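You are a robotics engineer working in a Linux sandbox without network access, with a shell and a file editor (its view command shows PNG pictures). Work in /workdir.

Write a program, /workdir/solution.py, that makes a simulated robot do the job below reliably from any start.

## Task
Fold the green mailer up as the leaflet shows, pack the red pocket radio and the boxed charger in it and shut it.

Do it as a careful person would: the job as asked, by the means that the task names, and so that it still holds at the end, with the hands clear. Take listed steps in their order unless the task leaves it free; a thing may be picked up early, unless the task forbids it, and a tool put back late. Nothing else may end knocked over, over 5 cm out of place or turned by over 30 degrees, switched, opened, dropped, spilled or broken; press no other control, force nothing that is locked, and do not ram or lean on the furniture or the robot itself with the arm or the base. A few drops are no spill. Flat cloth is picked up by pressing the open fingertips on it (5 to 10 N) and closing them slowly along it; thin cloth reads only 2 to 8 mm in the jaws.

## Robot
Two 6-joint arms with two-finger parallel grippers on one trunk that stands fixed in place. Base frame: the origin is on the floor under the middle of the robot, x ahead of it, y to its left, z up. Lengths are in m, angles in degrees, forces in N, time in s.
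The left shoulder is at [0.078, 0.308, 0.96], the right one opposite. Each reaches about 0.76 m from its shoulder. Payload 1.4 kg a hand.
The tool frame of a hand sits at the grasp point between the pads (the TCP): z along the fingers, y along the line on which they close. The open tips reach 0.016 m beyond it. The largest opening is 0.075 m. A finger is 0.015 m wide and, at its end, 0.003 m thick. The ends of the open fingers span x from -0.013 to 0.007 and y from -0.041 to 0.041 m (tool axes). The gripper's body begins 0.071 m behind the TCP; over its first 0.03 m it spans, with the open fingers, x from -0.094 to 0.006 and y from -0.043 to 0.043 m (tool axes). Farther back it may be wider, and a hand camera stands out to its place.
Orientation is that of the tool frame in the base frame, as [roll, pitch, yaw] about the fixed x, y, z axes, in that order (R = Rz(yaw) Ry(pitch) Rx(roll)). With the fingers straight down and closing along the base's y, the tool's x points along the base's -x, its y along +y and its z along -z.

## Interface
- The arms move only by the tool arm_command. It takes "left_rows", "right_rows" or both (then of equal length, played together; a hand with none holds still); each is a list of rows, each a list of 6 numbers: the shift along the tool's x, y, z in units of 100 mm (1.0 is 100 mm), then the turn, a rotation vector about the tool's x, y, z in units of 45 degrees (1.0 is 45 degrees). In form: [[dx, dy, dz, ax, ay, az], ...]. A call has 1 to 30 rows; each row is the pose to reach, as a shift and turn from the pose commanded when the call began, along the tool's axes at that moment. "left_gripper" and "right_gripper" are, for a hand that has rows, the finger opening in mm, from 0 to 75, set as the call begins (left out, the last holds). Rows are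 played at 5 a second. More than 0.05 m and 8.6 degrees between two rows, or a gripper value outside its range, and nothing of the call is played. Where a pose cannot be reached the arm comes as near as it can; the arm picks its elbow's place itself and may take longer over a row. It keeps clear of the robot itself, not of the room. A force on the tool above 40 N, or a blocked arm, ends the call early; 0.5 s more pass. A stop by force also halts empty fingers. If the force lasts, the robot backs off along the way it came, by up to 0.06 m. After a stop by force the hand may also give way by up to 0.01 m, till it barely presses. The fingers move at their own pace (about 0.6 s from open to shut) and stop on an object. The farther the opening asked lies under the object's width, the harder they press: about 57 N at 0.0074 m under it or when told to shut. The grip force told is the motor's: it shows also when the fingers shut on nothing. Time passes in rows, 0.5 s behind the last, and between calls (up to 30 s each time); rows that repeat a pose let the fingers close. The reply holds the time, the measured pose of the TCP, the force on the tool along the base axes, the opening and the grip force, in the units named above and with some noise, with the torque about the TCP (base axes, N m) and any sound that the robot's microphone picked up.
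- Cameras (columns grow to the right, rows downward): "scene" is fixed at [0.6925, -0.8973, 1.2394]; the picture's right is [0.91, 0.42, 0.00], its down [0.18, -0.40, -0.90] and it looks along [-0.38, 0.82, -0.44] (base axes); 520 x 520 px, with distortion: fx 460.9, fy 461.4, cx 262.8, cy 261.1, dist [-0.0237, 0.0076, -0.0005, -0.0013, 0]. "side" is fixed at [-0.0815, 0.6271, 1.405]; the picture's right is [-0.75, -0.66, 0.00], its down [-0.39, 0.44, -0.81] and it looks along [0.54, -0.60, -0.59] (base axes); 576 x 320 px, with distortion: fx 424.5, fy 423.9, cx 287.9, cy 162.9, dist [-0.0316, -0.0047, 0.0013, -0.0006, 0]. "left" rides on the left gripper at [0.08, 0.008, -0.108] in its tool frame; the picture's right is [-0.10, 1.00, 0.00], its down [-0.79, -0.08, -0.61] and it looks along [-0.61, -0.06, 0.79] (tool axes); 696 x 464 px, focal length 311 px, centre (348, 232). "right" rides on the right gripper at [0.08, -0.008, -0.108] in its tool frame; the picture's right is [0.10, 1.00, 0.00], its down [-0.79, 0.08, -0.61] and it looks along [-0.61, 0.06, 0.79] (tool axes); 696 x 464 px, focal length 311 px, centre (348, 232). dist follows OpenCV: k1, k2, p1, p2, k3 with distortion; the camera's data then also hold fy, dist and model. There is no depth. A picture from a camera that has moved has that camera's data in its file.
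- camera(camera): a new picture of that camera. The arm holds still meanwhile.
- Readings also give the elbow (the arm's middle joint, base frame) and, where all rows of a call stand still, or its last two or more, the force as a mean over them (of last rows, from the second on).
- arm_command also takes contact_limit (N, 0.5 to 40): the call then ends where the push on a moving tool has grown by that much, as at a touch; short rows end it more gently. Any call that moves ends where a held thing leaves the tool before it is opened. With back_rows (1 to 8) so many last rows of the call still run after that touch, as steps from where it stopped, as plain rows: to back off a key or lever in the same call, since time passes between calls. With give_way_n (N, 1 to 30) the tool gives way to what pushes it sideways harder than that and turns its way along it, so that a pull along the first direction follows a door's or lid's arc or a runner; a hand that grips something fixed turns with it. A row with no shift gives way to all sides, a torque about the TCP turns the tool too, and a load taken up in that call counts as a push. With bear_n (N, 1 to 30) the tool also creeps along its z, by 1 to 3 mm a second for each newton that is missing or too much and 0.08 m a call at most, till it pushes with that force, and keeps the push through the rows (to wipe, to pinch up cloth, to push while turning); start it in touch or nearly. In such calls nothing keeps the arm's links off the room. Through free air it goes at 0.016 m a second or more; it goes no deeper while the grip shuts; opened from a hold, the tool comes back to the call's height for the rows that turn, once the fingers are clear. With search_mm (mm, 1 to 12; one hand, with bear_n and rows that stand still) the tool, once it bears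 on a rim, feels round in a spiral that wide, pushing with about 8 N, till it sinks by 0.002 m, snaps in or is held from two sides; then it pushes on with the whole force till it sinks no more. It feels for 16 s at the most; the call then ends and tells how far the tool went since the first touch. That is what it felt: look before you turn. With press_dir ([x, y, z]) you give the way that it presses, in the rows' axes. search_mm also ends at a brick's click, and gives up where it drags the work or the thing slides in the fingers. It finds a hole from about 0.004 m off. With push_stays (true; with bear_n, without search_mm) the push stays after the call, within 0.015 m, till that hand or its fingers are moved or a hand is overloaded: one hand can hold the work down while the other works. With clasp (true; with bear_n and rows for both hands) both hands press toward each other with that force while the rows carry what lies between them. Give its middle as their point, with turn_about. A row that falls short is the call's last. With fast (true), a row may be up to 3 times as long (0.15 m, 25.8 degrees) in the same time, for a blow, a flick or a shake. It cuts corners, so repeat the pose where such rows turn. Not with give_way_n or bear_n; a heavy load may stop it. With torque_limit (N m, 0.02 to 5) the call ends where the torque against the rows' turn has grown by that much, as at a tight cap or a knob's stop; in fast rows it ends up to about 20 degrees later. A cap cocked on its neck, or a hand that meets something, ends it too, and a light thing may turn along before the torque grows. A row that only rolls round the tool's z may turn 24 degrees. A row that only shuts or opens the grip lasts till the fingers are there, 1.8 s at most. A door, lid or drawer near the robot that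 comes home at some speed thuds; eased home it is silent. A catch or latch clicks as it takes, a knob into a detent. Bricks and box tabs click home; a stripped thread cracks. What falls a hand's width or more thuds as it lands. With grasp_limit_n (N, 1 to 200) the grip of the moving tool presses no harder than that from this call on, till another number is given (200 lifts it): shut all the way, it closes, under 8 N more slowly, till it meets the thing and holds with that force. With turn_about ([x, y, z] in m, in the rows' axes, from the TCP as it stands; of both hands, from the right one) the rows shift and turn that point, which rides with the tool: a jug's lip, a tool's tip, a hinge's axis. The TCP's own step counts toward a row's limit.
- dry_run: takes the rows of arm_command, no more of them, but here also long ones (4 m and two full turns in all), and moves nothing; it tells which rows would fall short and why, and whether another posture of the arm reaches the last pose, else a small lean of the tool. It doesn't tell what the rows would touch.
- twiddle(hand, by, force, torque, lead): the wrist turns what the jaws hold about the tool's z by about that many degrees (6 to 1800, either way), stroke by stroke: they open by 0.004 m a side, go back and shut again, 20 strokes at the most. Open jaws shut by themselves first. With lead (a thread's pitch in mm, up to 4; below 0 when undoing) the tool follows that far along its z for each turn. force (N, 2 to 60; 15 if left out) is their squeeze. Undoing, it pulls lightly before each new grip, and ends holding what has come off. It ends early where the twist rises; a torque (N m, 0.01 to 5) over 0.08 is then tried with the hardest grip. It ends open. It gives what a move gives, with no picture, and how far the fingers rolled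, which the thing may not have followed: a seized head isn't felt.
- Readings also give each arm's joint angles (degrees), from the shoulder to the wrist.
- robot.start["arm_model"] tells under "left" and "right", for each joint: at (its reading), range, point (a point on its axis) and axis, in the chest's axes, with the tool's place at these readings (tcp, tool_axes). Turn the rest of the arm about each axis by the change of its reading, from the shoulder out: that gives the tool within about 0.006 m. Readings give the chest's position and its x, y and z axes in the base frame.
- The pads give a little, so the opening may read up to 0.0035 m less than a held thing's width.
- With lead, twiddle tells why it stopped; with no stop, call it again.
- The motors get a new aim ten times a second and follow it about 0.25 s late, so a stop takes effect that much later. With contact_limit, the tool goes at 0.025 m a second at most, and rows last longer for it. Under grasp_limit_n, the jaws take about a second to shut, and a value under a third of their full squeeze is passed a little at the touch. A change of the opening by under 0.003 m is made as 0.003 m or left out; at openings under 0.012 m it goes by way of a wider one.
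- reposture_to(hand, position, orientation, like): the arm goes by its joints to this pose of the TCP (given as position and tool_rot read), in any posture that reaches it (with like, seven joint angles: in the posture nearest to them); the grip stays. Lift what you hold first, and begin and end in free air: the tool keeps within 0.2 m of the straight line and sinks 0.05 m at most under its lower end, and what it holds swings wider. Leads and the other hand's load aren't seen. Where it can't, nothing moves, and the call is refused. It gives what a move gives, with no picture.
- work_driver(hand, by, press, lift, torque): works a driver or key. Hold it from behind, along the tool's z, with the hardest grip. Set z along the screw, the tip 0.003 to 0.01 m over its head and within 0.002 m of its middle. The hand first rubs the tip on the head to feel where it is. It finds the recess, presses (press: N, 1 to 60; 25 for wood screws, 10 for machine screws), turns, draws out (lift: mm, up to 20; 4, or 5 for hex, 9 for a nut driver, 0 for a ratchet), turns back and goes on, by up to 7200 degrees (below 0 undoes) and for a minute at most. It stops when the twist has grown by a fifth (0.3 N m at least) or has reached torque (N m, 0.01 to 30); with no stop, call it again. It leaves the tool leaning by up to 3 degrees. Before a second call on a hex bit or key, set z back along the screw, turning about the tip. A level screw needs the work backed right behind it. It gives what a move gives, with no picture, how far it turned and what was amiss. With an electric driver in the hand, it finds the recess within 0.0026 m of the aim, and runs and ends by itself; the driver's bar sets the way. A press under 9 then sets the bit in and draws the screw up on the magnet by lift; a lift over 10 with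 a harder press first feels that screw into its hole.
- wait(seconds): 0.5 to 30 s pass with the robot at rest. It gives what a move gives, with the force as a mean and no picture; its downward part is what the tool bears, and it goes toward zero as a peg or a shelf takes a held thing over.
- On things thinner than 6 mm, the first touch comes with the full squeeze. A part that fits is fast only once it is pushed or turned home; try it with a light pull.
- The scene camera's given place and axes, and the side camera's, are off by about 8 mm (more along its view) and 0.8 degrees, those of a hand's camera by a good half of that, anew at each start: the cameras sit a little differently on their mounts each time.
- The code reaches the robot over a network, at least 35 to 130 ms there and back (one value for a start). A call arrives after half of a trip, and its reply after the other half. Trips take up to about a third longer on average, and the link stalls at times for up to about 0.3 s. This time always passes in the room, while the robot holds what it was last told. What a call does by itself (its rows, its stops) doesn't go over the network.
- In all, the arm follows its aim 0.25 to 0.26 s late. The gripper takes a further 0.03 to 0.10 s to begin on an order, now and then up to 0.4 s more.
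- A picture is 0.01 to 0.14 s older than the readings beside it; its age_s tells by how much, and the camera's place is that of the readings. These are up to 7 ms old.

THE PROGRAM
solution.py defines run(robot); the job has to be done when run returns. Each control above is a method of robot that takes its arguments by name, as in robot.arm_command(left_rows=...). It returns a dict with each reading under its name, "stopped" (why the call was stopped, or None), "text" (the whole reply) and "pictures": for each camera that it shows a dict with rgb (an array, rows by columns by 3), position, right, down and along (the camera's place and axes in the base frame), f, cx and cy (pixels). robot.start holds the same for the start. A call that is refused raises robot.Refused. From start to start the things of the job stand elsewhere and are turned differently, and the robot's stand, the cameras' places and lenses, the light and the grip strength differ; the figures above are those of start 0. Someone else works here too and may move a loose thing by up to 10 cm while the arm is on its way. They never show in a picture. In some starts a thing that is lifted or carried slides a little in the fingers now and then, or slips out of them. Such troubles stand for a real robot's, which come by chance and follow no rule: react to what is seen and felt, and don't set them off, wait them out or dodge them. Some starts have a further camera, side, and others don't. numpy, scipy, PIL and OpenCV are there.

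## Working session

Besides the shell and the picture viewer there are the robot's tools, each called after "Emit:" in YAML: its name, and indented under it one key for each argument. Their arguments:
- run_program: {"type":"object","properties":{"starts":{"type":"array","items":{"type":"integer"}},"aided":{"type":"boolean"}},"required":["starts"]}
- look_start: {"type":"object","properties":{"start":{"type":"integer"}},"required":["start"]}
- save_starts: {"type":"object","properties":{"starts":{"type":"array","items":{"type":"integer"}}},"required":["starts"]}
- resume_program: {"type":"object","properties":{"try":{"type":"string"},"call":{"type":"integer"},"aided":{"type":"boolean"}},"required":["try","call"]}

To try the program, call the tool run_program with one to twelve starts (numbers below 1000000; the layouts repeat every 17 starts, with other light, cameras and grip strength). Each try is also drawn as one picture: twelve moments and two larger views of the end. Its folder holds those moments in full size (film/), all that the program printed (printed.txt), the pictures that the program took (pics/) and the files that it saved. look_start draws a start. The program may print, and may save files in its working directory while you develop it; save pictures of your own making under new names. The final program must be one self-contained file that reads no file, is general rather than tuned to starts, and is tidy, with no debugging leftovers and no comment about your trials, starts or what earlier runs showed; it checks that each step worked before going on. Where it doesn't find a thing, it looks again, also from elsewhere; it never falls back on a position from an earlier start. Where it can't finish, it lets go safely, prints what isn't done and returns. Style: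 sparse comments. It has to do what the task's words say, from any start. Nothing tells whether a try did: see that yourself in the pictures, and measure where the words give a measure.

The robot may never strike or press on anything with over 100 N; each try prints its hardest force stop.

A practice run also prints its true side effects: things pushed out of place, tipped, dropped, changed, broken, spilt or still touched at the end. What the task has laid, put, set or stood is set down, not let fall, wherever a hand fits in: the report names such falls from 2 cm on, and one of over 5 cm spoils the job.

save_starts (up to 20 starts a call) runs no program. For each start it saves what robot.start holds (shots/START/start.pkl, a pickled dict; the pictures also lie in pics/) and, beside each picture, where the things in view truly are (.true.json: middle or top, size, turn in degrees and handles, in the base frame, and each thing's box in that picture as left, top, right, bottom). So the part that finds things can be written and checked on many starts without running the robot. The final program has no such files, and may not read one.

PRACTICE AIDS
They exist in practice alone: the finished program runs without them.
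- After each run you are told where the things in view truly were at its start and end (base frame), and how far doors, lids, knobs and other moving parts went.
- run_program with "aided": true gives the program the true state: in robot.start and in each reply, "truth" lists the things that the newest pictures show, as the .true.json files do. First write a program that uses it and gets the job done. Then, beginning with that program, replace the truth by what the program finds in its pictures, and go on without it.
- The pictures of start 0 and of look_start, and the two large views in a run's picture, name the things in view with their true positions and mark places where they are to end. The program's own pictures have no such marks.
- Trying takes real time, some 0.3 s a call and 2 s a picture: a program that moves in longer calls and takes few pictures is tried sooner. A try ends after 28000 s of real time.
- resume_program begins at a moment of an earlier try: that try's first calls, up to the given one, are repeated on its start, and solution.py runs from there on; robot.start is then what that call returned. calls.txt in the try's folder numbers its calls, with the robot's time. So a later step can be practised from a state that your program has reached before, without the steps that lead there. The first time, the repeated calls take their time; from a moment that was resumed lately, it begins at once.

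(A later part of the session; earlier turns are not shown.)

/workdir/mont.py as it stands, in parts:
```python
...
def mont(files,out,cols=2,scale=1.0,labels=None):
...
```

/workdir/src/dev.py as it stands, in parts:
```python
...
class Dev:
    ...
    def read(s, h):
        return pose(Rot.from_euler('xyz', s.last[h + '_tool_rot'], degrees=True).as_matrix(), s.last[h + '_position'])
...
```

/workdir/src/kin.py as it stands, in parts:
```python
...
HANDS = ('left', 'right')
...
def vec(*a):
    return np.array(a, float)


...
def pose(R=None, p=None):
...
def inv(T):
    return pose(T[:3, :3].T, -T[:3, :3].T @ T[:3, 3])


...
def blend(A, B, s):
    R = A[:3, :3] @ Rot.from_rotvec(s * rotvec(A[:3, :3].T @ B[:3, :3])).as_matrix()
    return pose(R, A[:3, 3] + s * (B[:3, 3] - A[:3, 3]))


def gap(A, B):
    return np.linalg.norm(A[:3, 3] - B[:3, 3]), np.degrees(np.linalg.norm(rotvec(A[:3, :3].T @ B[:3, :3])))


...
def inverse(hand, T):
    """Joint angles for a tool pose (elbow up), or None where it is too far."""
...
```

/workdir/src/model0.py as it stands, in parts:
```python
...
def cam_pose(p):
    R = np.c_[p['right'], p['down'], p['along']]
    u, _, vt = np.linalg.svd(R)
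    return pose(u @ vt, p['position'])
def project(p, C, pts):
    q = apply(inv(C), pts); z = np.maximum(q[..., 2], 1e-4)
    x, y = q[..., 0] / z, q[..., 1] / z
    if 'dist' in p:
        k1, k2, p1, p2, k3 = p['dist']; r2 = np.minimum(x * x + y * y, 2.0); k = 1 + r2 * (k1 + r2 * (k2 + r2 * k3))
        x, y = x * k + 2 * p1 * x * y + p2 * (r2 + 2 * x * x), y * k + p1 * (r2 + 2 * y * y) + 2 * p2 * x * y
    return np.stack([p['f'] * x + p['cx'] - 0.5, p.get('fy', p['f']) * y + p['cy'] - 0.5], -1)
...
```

```bash
cd /workdir; cat src/dev.py; cat src/dev2.py; cat src/model0.py
```

```text
import json, pickle
np.set_printoptions(suppress=True, precision=4, linewidth=200)
def aim(z, x=(-1, 0, 0)):
    z = unit(z); x = np.asarray(x, float); x = unit(x - (x @ z) * z)
    return np.c_[x, np.cross(z, x), z]
def aimy(z, y):
    z = unit(z); y = np.asarray(y, float); y = unit(y - (y @ z) * z)
    return np.c_[np.cross(y, z), y, z]
def lean(az, deg):
    a, t = np.radians([az, deg])
    return vec(np.cos(a) * np.sin(t), np.sin(a) * np.sin(t), -np.cos(t))
class Dev:
    def __init__(s, robot):
        s.r = robot; s.last = robot.start; s.truth = {}
        s.cmd = {h: s.read(h) for h in HANDS}; s.note(robot.start); s.log = []; s.jl = []; s.n = 0
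    def note(s, r):
        for t in r.get('truth') or []: s.truth[t['name'].replace('green mailer ', '')] = t
    def read(s, h):
        return pose(Rot.from_euler('xyz', s.last[h + '_tool_rot'], degrees=True).as_matrix(), s.last[h + '_position'])
    def M(s):
        t = s.truth['green mailer']; c = t['centre']
        return pose(turn(UP, t['yaw']), [c[0], c[1], 0.74])
    def go(s, left=None, right=None, lg=None, rg=None, step=0.03, ang=7, hold=1, quiet=False, **kw):
        paths = {h: ([p] if isinstance(p, np.ndarray) else list(p)) for h, p in (('left', left), ('right', right)) if p is not None}
        for h, g in (('left', lg), ('right', rg)):
            if g is not None and h not in paths: paths[h] = [s.cmd[h]]
        n = max(len(p) for p in paths.values())
        for h in paths: paths[h] = [s.cmd[h]] + paths[h] + [paths[h][-1]] * (n - len(paths[h]))
        seq = {h: [] for h in paths}
        for i in range(n):
            k = int(max(1, *[np.ceil(max(gap(p[i], p[i + 1])[0] / step, gap(p[i], p[i + 1])[1] / ang) - 1e-6) for p in paths.values()]))
            for h, p in paths.items(): seq[h] += [blend(p[i], p[i + 1], (j + 1) / k) for j in range(k)]
        for h in seq:
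            seq[h] += [seq[h][-1]] * hold
            m = min(margin(h, T) for T in seq[h])
            if m < 0: print('!! unreachable', h, round(m, 1), inverse(h, seq[h][-1]))
        total = len(next(iter(seq.values())))
        for i in range(0, total, 30):
            a = {}
            for h in seq:
                B = inv(s.cmd[h])
                a[h + '_rows'] = [np.r_[(B @ T)[:3, 3] * 10, np.degrees(rotvec(B @ T)) / 45].tolist() for T in seq[h][i:i + 30]]
            if lg is not None: a['left_gripper'] = lg
            if rg is not None: a['right_gripper'] = rg
            s.last = s.r.arm_command(**a, **kw); s.n += 1
            for h in seq: s.cmd[h] = seq[h][i:i + 30][-1]
            s.jl.append(({h: s.cmd[h] for h in HANDS}, {k: v for k, v in s.last.items() if k not in ('pictures', 'text', 'truth')})); pickle.dump(s.jl, open('jl.pkl', 'wb'))
            if s.last['stopped']:
                for h in seq: s.cmd[h] = s.read(h)
                break
        if not quiet:
            for h in seq:
                T = s.read(h)
                print(f"#{s.n} t{s.last['time']} {h[0]} at", (T[:3, 3] * 1000).round(1), 'err', ((T[:3, 3] - seq[h][-1][:3, 3]) * 1000).round(1), round(gap(T, seq[h][-1])[1], 1), 'F', s.last.get(h + '_mean force', s.last[h + '_force']), 'w', s.last[h + '_grip_width'], s.last['stopped'] or '', s.last.get('sound', ''))
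        return s.last
    def pic(s, cam, tag=''):
        r = s.r.camera(camera=cam); s.note(r); s.n += 1
        p = r['pictures'][cam]
        s.log.append(dict(cam=cam, tag=tag, pic=p, read={k: v for k, v in s.last.items() if k not in ('pictures', 'text')}, truth=r.get('truth'), M=s.M() if 'green mailer' in s.truth else None))
        pickle.dump(s.log, open('log.pkl', 'wb'))
        if tag: s.show(r, tag)
        return p
    def show(s, r, tag=''):
        if not r.get('truth'): return
        o = []
        for t in r['truth']:
            n = t['name']
            if n == 'green mailer': o.append(f"M{t['centre']} y{t['yaw']} t{t['tilt']}")
            elif 'moves' in t and abs(t['now']) > 0.4: o.append(''.join(w[0] for w in n.split()[2:]) + f"={t['now']}")
        print('   ', tag, ' '.join(o))
def se3(x): return pose(Rot.from_rotvec(np.radians(x[:3])).as_matrix(), np.asarray(x[3:]) / 1000)
CAL = {3: {'left': ([-1.7,-0.49,0.06,3.48,1.5,4.45],[-0.13,0.2,-2.05,1.98,3.26,-0.42],[0,.04,.07,.58,.37,.04]),
           'right': ([-0.98,0.49,-0.07,-0.06,-2.06,0.09],[0.1,-0.22,0.17,0.48,-0.53,-0.16],[0,.01,-.03,.21,.46,.02])},
       2: {'left': ([-0.99,-0.67,1.09,-1.56,-1.62,-2.43],[-0.04,-0.39,-0.33,0.75,0.61,-0.23],[0,.07,-.06,.42,.31,.07]),
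           'right': ([-0.48,-0.08,-0.07,-2.34,-1.49,-0.39],[0.06,-0.6,0,0.05,-0.28,0.48],[0,.05,.03,.58,.45,.19])}}
def torques(h,q):
    T,lines=forward(h,q)
    ms=[(0.8,(lines[1][0]+lines[2][0])/2,1),(0.4,lines[2][0],1),(0.6,(lines[2][0]+lines[3][0])/2,2),(0.4,lines[3][0],2),(0.4,lines[4][0],3),(0.9,apply(T,vec(-0.04,0,-0.09)),5)]
    return np.array([sum(np.cross(p-lines[j][0],[0,0,-9.8*m])@lines[j][1] for m,p,k in ms if k>=j) for j in range(6)])
class Cal(Dev):
    """works in true coordinates"""
    def __init__(s, robot, start):
        s.cal = CAL[start]; super().__init__(robot); s.want = {h: s.true(h) for h in HANDS}
    def to_true(s, h, T):
        dq, b, sag = s.cal[h]; q = inverse(h, T)
        return se3(b) @ forward(h, q + dq + sag * torques(h, q))[0]
    def to_cmd(s, h, T):
        dq, b, sag = s.cal[h]; q = inverse(h, inv(se3(b)) @ T)
        if q is None: raise ValueError(f'too far {h} {T[:3,3]}')
        return forward(h, q - dq - sag * torques(h, q))[0]
    def true(s, h): return s.to_true(h, s.read(h))
    def mv(s, left=None, right=None, **kw):
        a = {}
        for h, p in (('left', left), ('right', right)):
            if p is not None:
                p = [p] if isinstance(p, np.ndarray) else list(p)
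                a[h] = [s.to_cmd(h, T) for T in p]
        quiet = kw.pop('quiet', False)
        r = s.go(**a, **kw, quiet=True)
        for h in a: s.want[h] = s.to_true(h, s.cmd[h])
        if not quiet:
            for h in a or HANDS:
                Mi = inv(s.M0); pt = s.pt[h]
                p = apply(Mi @ s.true(h), pt) * 1000; w = apply(Mi @ s.want[h], pt) * 1000
                F = Mi[:3, :3] @ np.array(r.get(h + '_mean force', r[h + '_force']))
                print(f"#{s.n} {h[0]}", p.round(1), 'lag', (w - p).round(1), 'F', F.round(1), 'w', round(r[h + '_grip_width'] * 1000, 1), (r['stopped'] or '')[:60], *[l for l in r['text'].split('\n') if 'sound' in l or 'hear' in l])
        return r
    pt = {h: vec(-0.003, 0, 0.016) for h in HANDS}
    def at(s, h, R, x, y, z):
        """R in mailer frame, point in mm"""
        R = s.M0[:3, :3] @ R
        return pose(R, apply(s.M0, vec(x, y, z) / 1000) - R @ s.pt[h])
    def push(s, h, T, F):
        """true-frame aim that makes the tip at T press with F (mailer frame)"""
        F = s.M0[:3, :3] @ np.asarray(F, float); b = se3(s.cal[h][1])
        q = inverse(h, inv(b) @ T); T0, lines = forward(h, q); p = apply(T0, s.pt[h])
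        tau = np.array([np.cross(a, p - c) @ F for c, a in lines])
        return b @ forward(h, q + tau * GIVE)[0]
GIVE = np.degrees(1 / vec(78, 78, 78, 15, 15, 15)) + vec(.05, .05, .05, .45, .45, .1)
def tipM(d, h): return apply(inv(d.M0) @ d.true(h), d.pt[h]) * 1000
def catch(d, h, R, p, u, f=5.5):
    """p: edge point (mm), u: push direction"""
    p = vec(*p); u = unit(u); a = p - 5 * u
    P = lambda q, fu, fz: d.push(h, d.at(h, R, *q), fu * u + fz * UP)
    d.mv(**{h: P(a + 30 * UP, 0, 0)}, quiet=True)
    d.mv(**{h: [P(a + 4 * UP, 0, 0), P(a, 0, -1.5)]}, hold=2, quiet=True)
    z = tipM(d, h)[2]
    for fu in (1.5, 2.5, 3.5, 4.5, f):
        q = tipM(d, h); q[2] = z
        d.mv(**{h: P(q + 1.0 * u, fu, -2.0)}, hold=1, step=0.004, quiet=fu<f)
    return tipM(d, h)
import cv2
from scipy.optimize import least_squares
def cam_pose(p):
    R = np.c_[p['right'], p['down'], p['along']]
    u, _, vt = np.linalg.svd(R)
    return pose(u @ vt, p['position'])
def project(p, C, pts):
    q = apply(inv(C), pts); z = np.maximum(q[..., 2], 1e-4)
    x, y = q[..., 0] / z, q[..., 1] / z
    if 'dist' in p:
        k1, k2, p1, p2, k3 = p['dist']; r2 = np.minimum(x * x + y * y, 2.0); k = 1 + r2 * (k1 + r2 * (k2 + r2 * k3))
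        x, y = x * k + 2 * p1 * x * y + p2 * (r2 + 2 * x * x), y * k + p1 * (r2 + 2 * y * y) + 2 * p2 * x * y
    return np.stack([p['f'] * x + p['cx'] - 0.5, p.get('fy', p['f']) * y + p['cy'] - 0.5], -1)
def rectify(p, C, M, x0=-230, x1=230, y0=-125, y1=275, k=3, z=2.7):
    X, Y = np.meshgrid(np.arange(x0, x1, 1 / k), np.arange(y1, y0, -1 / k))
    uv = project(p, C, apply(M, np.stack([X, Y, 0 * X + z], -1) / 1000)).astype(np.float32)
    return cv2.remap(np.asarray(p['rgb']), uv[..., 0], uv[..., 1], cv2.INTER_CUBIC)
```

```bash
cd /workdir; cat t2.py; cat t4.py; cat src/e5.py; cat src/e2.py; cat mont.py build.sh
```

```text
exec(open('src/kin.py').read());exec(open('src/model0.py').read())
import pickle
from mont import mont
from PIL import Image
from scipy.ndimage import map_coordinates
np.set_printoptions(suppress=True,precision=1,linewidth=200)
half=[(10.5,-109.4),(90,-109.4),(90,-107),(112,-106),(137.3,-91.5),(137.3,-58.5),(137.3,-52.5),(151.8,-52.5),(151.8,-48.7),(214,-45.8),(214,45.8),(151.8,48.7),(151.8,52.5),(137.3,52.5),(137.3,91.5),(112,106),(90,107),(90,109),(82,111.5),(100,117),(118,134.5),(131.5,152),(131.5,185),(83,201.5),(83,209),(78,209),(78,240),(72,255),(58,260.3)]
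poly=np.array(half+[(-x,y) for x,y in half[::-1]],float)
def samples(poly,step=4,end=3):
    P=[];N=[]
    for a,b in zip(poly[:-1],poly[1:]):
        L=np.linalg.norm(b-a)
        if L<2*end+1: continue
        t=(b-a)/L
        for s in np.linspace(end,L-end,max(2,int(L/step))): P.append(a+t*s);N.append([t[1],-t[0]])
    return np.array(P),np.array(N)
P,N=samples(poly)
P3=np.c_[P,np.full(len(P),2.7)]/1000;N3=np.c_[N,0*P[:,0]]/1000
def fit(p,C,M):
    rgb=np.asarray(p['rgb']).astype(np.float32); g=cv2.GaussianBlur(rgb[...,1]-rgb[...,0],(0,0),0.8); lum=rgb[...,0]
    for rad in (40,25,15,8,5,4,3):
        W=apply(M,P3);uv=project(p,C,W);n=project(p,C,apply(M,P3+N3))-uv
        t=project(p,C,apply(M,P3+np.cross(UP,N3)))-uv;t/=np.linalg.norm(t,axis=1)[:,None]
        m=np.c_[t[:,1],-t[:,0]];m*=np.sign((m*n).sum(1))[:,None]
        s=np.arange(-rad-6,rad+6.1,0.5);xy=uv[:,None]+m[:,None]*s[None,:,None]
        G=map_coordinates(g,[xy[...,1],xy[...,0]],order=1,cval=np.nan);Lm=map_coordinates(lum,[xy[...,1],xy[...,0]],order=1,cval=np.nan)
        D=np.nan_to_num(G[:,10:-14]-G[:,14:-10])*(Lm[:,24:]>70);k=D.argmax(1);ok=(D.max(1)>12)&(k>0)&(k<D.shape[1]-1)
        i=np.arange(len(k));k=np.clip(k,1,D.shape[1]-2);a,b,c=D[i,k-1],D[i,k],D[i,k+1]
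        off=s[12:-12][k]+0.25*(a-c)/np.minimum(a-2*b+c,-1e-3)
        tgt=uv+m*off[:,None]
        def res(x):
            return ((project(p,C@pose(Rot.from_rotvec(x[:3]).as_matrix(),x[3:]),W[ok])-tgt[ok])*m[ok]).sum(1)
        r=least_squares(res,np.zeros(6),loss='cauchy',f_scale=max(0.7,rad/6),x_scale=[1,1,1,.2,.2,.2]);x=r.x
        C=C@pose(Rot.from_rotvec(x[:3]).as_matrix(),x[3:])
    return C,ok.sum(),np.median(abs(r.fun))
if __name__=='__main__':
    L=pickle.load(open('runs/003_start3/log.pkl','rb'))
    acc=[]
    for i in range(8):
        p=L[i]['pic'];C0=cam_pose(p);C,n,e=fit(p,C0,L[i]['M'])
        h=L[i]['cam'];T=pose(Rot.from_euler('xyz',L[i]['read'][h+'_tool_rot'],degrees=True).as_matrix(),L[i]['read'][h+'_position'])
        X=inv(T)@C0;T1=C@inv(X)
        print(h,n,round(e,2),'tcp err',(T1[:3,3]-T[:3,3])*1000,'rot world',np.degrees(rotvec(T1@inv(T))),'rot tool',np.degrees(rotvec(inv(T)@T1)),np.array(L[i]['read'][h+'_joint angles']))
        im=rectify(p,C,L[i]['M'],k=4,x0=-225,x1=225,y0=-120,y1=270).astype(np.float32)
        w=(cv2.erode((im[...,1]>45).astype(np.uint8),np.ones((25,25)))>0)|(im[...,1]-im[...,0]>20)
        w=cv2.morphologyEx((im[...,1]>55).astype(np.uint8),cv2.MORPH_CLOSE,np.ones((15,15)));w=cv2.erode(w,np.ones((21,21))).astype(np.float32)
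        acc.append((im,w))
    print(X.round(4).tolist())
    S=sum(a*w[...,None] for a,w in acc);Wt=sum(w for a,w in acc)
    S=S+S[:,::-1];Wt=Wt+Wt[:,::-1]
    im=(S/np.maximum(Wt,1e-3)[...,None]).astype(np.uint8)[:,900:].copy()
    for x in range(0,225,10): cv2.line(im,(x*4,0),(x*4,1560),(255,0,0) if x%50==0 else (255,255,255),1) if x%50==0 else None
    for y in range(-100,270,50): cv2.line(im,(0,(270-y)*4),(900,(270-y)*4),(255,0,0),1)
    for x,y in half: cv2.circle(im,(int(x*4),int((270-y)*4)),2,(0,0,255),-1)
    Image.fromarray(im).save('tmp/m.png')
exec(open('src/kin.py').read())
import pickle
from scipy.optimize import least_squares
np.set_printoptions(suppress=True,precision=2,linewidth=200)
out=pickle.load(open('tmp/cal.pkl','rb'))
def se3(x): return pose(Rot.from_rotvec(np.radians(x[:3])).as_matrix(),x[3:]/1000)
def torques(h,q):
    T,lines=forward(h,q)
    ms=[(0.8,(lines[1][0]+lines[2][0])/2,1),(0.4,lines[2][0],1),(0.6,(lines[2][0]+lines[3][0])/2,2),(0.4,lines[3][0],2),(0.4,lines[4][0],3),(0.9,apply(T,vec(-0.04,0,-0.09)),5)]
    return np.array([sum(np.cross(p-lines[j][0],[0,0,-9.8*m])@lines[j][1] for m,p,k in ms if k>=j) for j in range(6)])
for key,rows in out.items():
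    h=key[1]
    rows=[r for r in rows if r[3]>130 and r[4]<0.5]
    X=inv(rows[0][0])@rows[0][1]
    Q=[inverse(h,r[0]) for r in rows];TQ=[torques(h,q) for q in Q]
    print(key,len(rows),np.std([(inv(r[0])@r[1])[:3,3]*1000 for r in rows],0))
    for mode in range(3):
        def res(x,pr=True):
            o=[]
            for r,q,tq in zip(rows,Q,TQ):
                dq=x[:6].copy()
                if mode>=1: dq+=x[18:24]*tq
                if mode>=2: dq+=x[24:30]*np.tanh(tq/0.1)
                T=se3(x[12:18])@forward(h,q+dq)[0]
                T2=r[2]@inv(se3(x[6:12]))@inv(X)
                o+=[(T2[:3,3]-T[:3,3])*1000,np.degrees(rotvec(T2@inv(T)))*3]
            o=np.concatenate(o)
            return np.r_[o,x[:6]/3,x[6:9]/.5,x[9:12]/4,x[12:15]/.3,x[15:18]/1,x[18:24]/1,x[24:30]/.5] if pr else o
        r=least_squares(res,np.zeros(30),loss='soft_l1');e=res(r.x,False).reshape(-1,6)/[1,1,1,3,3,3]
        print(mode,'rms',np.sqrt((e**2).mean(0)),'dq',r.x[:6],'cam',r.x[6:12],'base',r.x[12:18],*([] if mode<1 else ['sag',r.x[18:24]]),*([] if mode<2 else ['play',r.x[24:]]))
print(np.array(TQ).mean(0),np.array(TQ).std(0))
def run(robot):
    d = Cal(robot, 3); d.M0 = d.M()
    Rl = aim(lean(0,35), (0,-1,0)); Y=-76
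    d.mv(left=d.at('left',Rl,60,Y,80), right=pose(aim(lean(0,0)), (0.35,-0.3,0.9)), lg=0, rg=30, quiet=True)
    d.mv(left=d.at('left',Rl,60,Y,10), quiet=True); d.mv(left=[d.at('left',Rl,60,Y,2),d.push('left',d.at('left',Rl,60,Y,3),(0,0,-12))], hold=3)
    d.pt['right'] = vec(-0.003,-0.0165,0.016)
    def arc(a, r, f=0, t=0):
        c,s=np.cos(np.radians(a)),np.sin(np.radians(a))
        return d.push('right',d.at('right',Rr,90+r*c,Y,q[2]+r*s),(-f*c-t*s,0,-f*s+t*c))
    for tilt,f in ((30,6),(15,6),(5,6),(15,9),(45,8)):
        print('tilt',tilt,f)
        Rr = aim(lean(180,tilt), (0,-1,0))
        q = catch(d,'right',Rr,(137.3,Y,0),(-1,0,0),f); r0=q[0]-90
        d.mv(right=[arc(a,r0,f,1) for a in (10,20,30,40)], hold=1); d.pic('right',f'arc')
        if d.truth['right front ear']['now']>15: break
        d.mv(right=arc(40,70),quiet=True)
    else: return
    d.mv(right=arc(38,65), hold=3); d.pic('right','off')
    d.r.wait(seconds=10); d.pic('right','10s')
    d.mv(left=[d.at('left',Rl,60,Y,3),d.at('left',Rl,60,Y,10),d.at('left',Rl,20,Y,10),d.at('left',Rl,20,Y,2),d.push('left',d.at('left',Rl,20,Y,3),(0,0,-12))],quiet=True)
    d.pt['right'] = vec(-0.003,0,0.016); Rr = aim(lean(180,45), (0,-1,0))
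    d.mv(right=arc(20,65),rg=0,quiet=True)
    for top in (60,90,120,150):
        d.mv(right=[arc(20,60),arc(3,55),arc(3,35)],quiet=True)
        d.mv(right=[arc(a,35) for a in np.arange(10,top+1,10)],hold=3); d.pic('right',f'arc{top}')
        d.mv(right=[arc(a,35) for a in np.arange(top,9,-10)]+[arc(5,60)],hold=3,quiet=True); d.pic('right',f'off')
        d.r.wait(seconds=10); d.pic('right','10s')
    d.r.wait(seconds=30); d.pic('right','40s'); d.pic('scene','40s')
def run(robot):
    d = Dev(robot); M = d.M(); rng = np.random.default_rng(1)
    d.go(left=pose(aim(lean(0,0)), (0.26,0.40,0.93)), lg=75, rg=75, right=pose(aim(lean(0,0)), (0.26,-0.40,0.93)), quiet=True)
    for h in HANDS:
        s = SIDE[h]; n = 0
        while n < 22:
            p = M[:3,3] + vec(rng.uniform(-0.16,0.06), s*rng.uniform(-0.05,0.2), rng.uniform(0.06,0.18))
            T = pose(aim(lean(s*rng.uniform(-130,40), rng.uniform(0,45)), turn(UP,s*rng.uniform(-120,30))@vec(-1,0,0)), p)
            cam = apply(T, vec(.08,0,-.108)); look = T[:3,:3]@unit(vec(-.61,0,.79))
            if look@unit(M[:3,3]-cam) < 0.9 or cam[0]<0.2: continue
            if min(margin(h, blend(d.cmd[h],T,k/6)) for k in range(1,7)) < 3: continue
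            d.go(**{h: T, h[0]+'g': [75,0,40][n%3]}, hold=3, quiet=True); d.pic(h); n += 1
        d.go(**{h: pose(aim(lean(0,0)), (0.26,0.40*s,0.93))}, quiet=True)
import sys
from PIL import Image, ImageDraw
def mont(files,out,cols=2,scale=1.0,labels=None):
    ims=[Image.open(f).convert('RGB') if isinstance(f,str) else f for f in files]
    ims=[i.resize((int(i.width*scale),int(i.height*scale)),Image.LANCZOS) for i in ims]
    w=max(i.width for i in ims);h=max(i.height for i in ims)
    W=Image.new('RGB',(cols*w,-(-len(ims)//cols)*h))
    for k,i in enumerate(ims):
        W.paste(i,((k%cols)*w,(k//cols)*h))
        l=labels[k] if labels else (files[k].split('/')[-1] if isinstance(files[k],str) else '')
        ImageDraw.Draw(W).text(((k%cols)*w+3,(k//cols)*h+3),l,fill=(255,255,0))
    W.save(out)
if __name__=='__main__':
    mont(sys.argv[3:],'tmp/m.png',int(sys.argv[1]),float(sys.argv[2]))
#!/bin/bash
cd /workdir; cat "$@" > solution.py; python3 -m py_compile solution.py
```

View /workdir/start0/pics/000_scene.png

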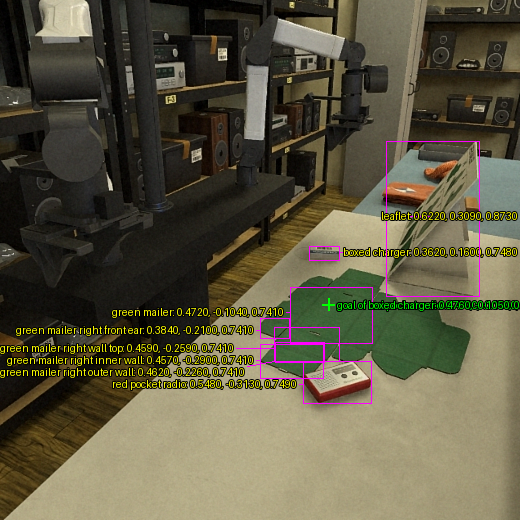

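```bash
cd /workdir; ls runs/003_start3/pics tmp; cat shots/0/pics/000_scene.true.json | python3 -c "
import json,sys
d=json.load(sys.stdin)
print(d if not isinstance(d,list) else '\n'.join(str(x) for x in d))" | head -50
```

```text
runs/003_start3/pics:
000_left.json
000_left.png
000_right.json
000_right.png
000_scene.json
000_scene.png
000_side.json
000_side.png
004_left.json
004_left.png
006_left.json
006_left.png
009_left.json
009_left.png
011_left.json
011_left.png
015_right.json
015_right.png
017_right.json
017_right.png
020_right.json
020_right.png
022_right.json
022_right.png
031_scene.json
031_scene.png
032_left.json
032_left.png
036_right.json
036_right.png
045_right.json
045_right.png
046_scene.json
046_scene.png
048_right.json
048_right.png
050_right.json
050_right.png
052_right.json
052_right.png
055_right.json
055_right.png
056_scene.json
056_scene.png

tmp:
a.png
b.png
cal.pkl
m.png
{'time_s': 0.0, 'things': [{'name': 'green mailer', 'centre': [0.472, -0.104, 0.741], 'size': [0.186, 0.103, 0.003], 'yaw': -95.0, 'tilt': 0, 'foot_top_z': [0.74, 0.743], 'box': [290, 287, 372, 343]}, {'name': 'red pocket radio', 'centre': [0.548, -0.313, 0.749], 'size': [0.098, 0.056, 0.018], 'yaw': 49.0, 'tilt': 0, 'foot_top_z': [0.74, 0.758], 'box': [303, 361, 371, 403]}, {'name': 'green mailer inside', 'top': [0.476, -0.105, 0.743], 'size': [0.142, 0.076], 'yaw': -95.0}, {'name': 'boxed charger', 'centre': [0.362, 0.16, 0.748], 'size': [0.075, 0.048, 0.017], 'yaw': -160.0, 'tilt': 0, 'foot_top_z': [0.74, 0.757], 'box': [309, 246, 339, 260]}, {'name': 'leaflet', 'centre': [0.622, 0.309, 0.873], 'size': [0.42, 0.193, 0.265], 'yaw': -86.0, 'tilt': 0, 'foot_top_z': [0.74, 1.005], 'box': [386, 141, 479, 296]}, {'name': 'green mailer right inner wall', 'centre': [0.457, -0.29,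 0.741], 'handles': [[0.455, -0.311, 0.741]], 'moves': 'turns', 'axis': [-1.0, 0.08, 0.0], 'pivot': [0.459, -0.262, 0.741], 'now': -0.0, 'shut_open': [90.0, 0.0], 'box': [260, 344, 323, 378]}, {'name': 'green mailer right front ear', 'centre': [0.384, -0.21, 0.741], 'handles': [[0.387, -0.227, 0.741]], 'moves': 'turns', 'axis': [-1.0, 0.08, 0.0], 'pivot': [0.384, -0.187, 0.741], 'now': -0.0, 'shut_open': [90.0, 0.0], 'box': [260, 318, 289, 338]}, {'name': 'green mailer right wall top', 'centre': [0.459, -0.259, 0.741], 'moves': 'turns', 'axis': [-1.0, 0.08, 0.0], 'pivot': [0.46, -0.255, 0.741], 'now': -0.0, 'shut_open': [90.0, 0.0], 'box': [275, 342, 324, 362]}, {'name': 'green mailer right outer wall', 'centre': [0.462, -0.226, 0.741], 'moves': 'turns', 'axis': [-1.0, 0.08, 0.0], 'pivot': [0.465, -0.197, 0.741], 'now': -0.0, 'shut_open': [90.0, 0.0], 'box': [274, 327, 339, 361]}]}
```

```bash
cd /workdir; cd runs/003_start3/pics; python3 ../../../mont.py 2 1 031_scene.png 032_left.png 036_right.png 045_right.png 2>/dev/null || true; cd /workdir; python3 mont.py 2 1 runs/003_start3/pics/032_left.png runs/003_start3/pics/036_right.png runs/003_start3/pics/015_right.png runs/003_start3/pics/004_left.png
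```

```text
(no output)
```

View /workdir/tmp/m.png

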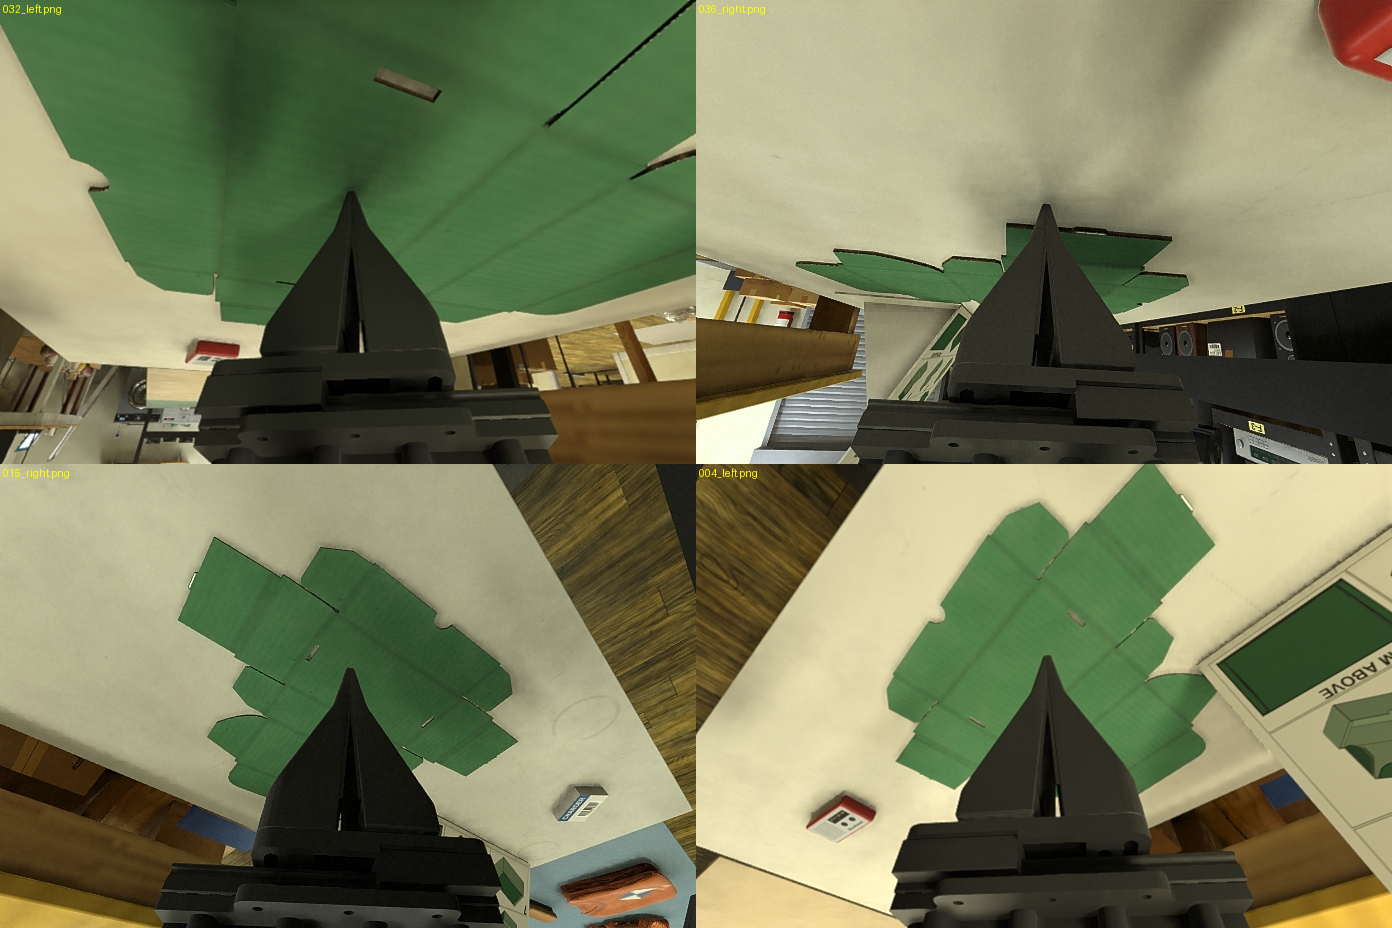

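```bash
cd /workdir; ls runs/*/*.pkl; cat > t8.py <<'E'
exec(open('src/kin.py').read())
import pickle,glob
np.set_printoptions(suppress=True,precision=2,linewidth=200)
for f in sorted(glob.glob('runs/004*/jl.pkl')):
    J=pickle.load(open(f,'rb'))
    for h in HANDS:
        prev=None;rows=[]
        for cmd,r in J:
            T=cmd[h];q=inverse(h,T)
            R=pose(Rot.from_euler('xyz',r[h+'_tool_rot'],degrees=True).as_matrix(),r[h+'_position']);qr=inverse(h,R)
            if prev is not None and gap(prev,T)[0]>0.01:
                dq=q-inverse(h,blend(prev,T,0.9))
                rows.append(np.r_[qr-q,dq,q])
            prev=T
        a=np.array(rows);print(f,h,len(a))
        for j in range(6):
            m=abs(a[:,6+j])>0.15
            A=np.c_[np.ones(m.sum()),np.sign(a[m,6+j])];c=np.linalg.lstsq(A,a[m,j],rcond=None)[0]
            print('  J',j+1,m.sum(),c,'res',round((a[m,j]-A@c).std(),2),'raw',round(a[m,j].std(),2))
E
python3 t8.py; sed -n 1,12p runs/012_start3/calls.txt | cut -c1-300
```

```text
runs/003_start3/log.pkl
runs/004_start2/log.pkl
runs/004_start3/log.pkl
runs/005_start3/log.pkl
runs/006_start3/jl.pkl
runs/006_start3/log.pkl
runs/007_start3/jl.pkl
runs/007_start3/log.pkl
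runs/008_start3/jl.pkl
runs/008_start3/log.pkl
runs/009_start3/jl.pkl
runs/009_start3/log.pkl
runs/010_start3/jl.pkl
runs/010_start3/log.pkl
runs/011_start3/jl.pkl
runs/011_start3/log.pkl
runs/012_start3/jl.pkl
runs/012_start3/log.pkl
1 2.2 s arm_command
2 6.2 s arm_command
3 6.2 s camera
4 6.3 s camera
5 10.3 s arm_command
6 10.3 s camera
7 10.4 s camera
8 12.6 s arm_command
9 12.7 s camera
10 12.7 s camera
11 16.7 s arm_command
12 16.8 s camera
```

```bash
cd /workdir; cat > t9.py <<'E'
exec(open('src/kin.py').read());exec(open('src/model0.py').read())
import pickle
from PIL import Image
from mont import mont
ims=[]
for run in ('004_start3','004_start2'):
    L=pickle.load(open(f'runs/{run}/log.pkl','rb'))
    for h in HANDS:
        S=[l for l in L if l['cam']==h and l['read'][h+'_grip_width']>0.07]
        print([l['read'][h+'_grip_width'] for l in S])
        mx=np.max([np.asarray(l['pic']['rgb']) for l in S],0)
        l=S[0];T=pose(Rot.from_euler('xyz',l['read'][h+'_tool_rot'],degrees=True).as_matrix(),l['read'][h+'_position'])
        X=inv(T)@cam_pose(l['pic'])
        k=4;x0,y0=220,170;im=cv2.resize(mx[y0:y0+90,x0:x0+260],None,fx=k,fy=k,interpolation=cv2.INTER_CUBIC)
        for s in (1,-1):
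            for P in ((5,37.5,16),(5,40.5,16),(-7,37.5,16),(6,37.5,0),(6,43,0),(-13,37.5,0)):
                u=project(l['pic'],X,vec(P[0],s*P[1],P[2])/1000)
                cv2.circle(im,(int((u[0]-x0+.5)*k),int((u[1]-y0+.5)*k)),2,(255,0,0),-1)
        ims.append(Image.fromarray(im))
mont(ims,'tmp/m.png',1,1,labels=list('abcd'))
print(l['pic'].keys(),l['pic']['f'],l['pic']['cx'],l['pic']['cy'])
E
python3 t9.py
```

```text
[0.075, 0.075, 0.075, 0.075, 0.075, 0.075, 0.075, 0.075]
[0.075, 0.075, 0.075, 0.075, 0.075, 0.075, 0.075, 0.075]
[0.0749, 0.0749, 0.0749, 0.0749, 0.0749, 0.0749, 0.0749, 0.0749]
[0.0749, 0.0749, 0.0749, 0.0749, 0.0749, 0.0749, 0.0749, 0.0749]
dict_keys(['position', 'right', 'down', 'along', 'f', 'cx', 'cy', 'age_s', 'rgb']) 310.6 348.0 232.0
```

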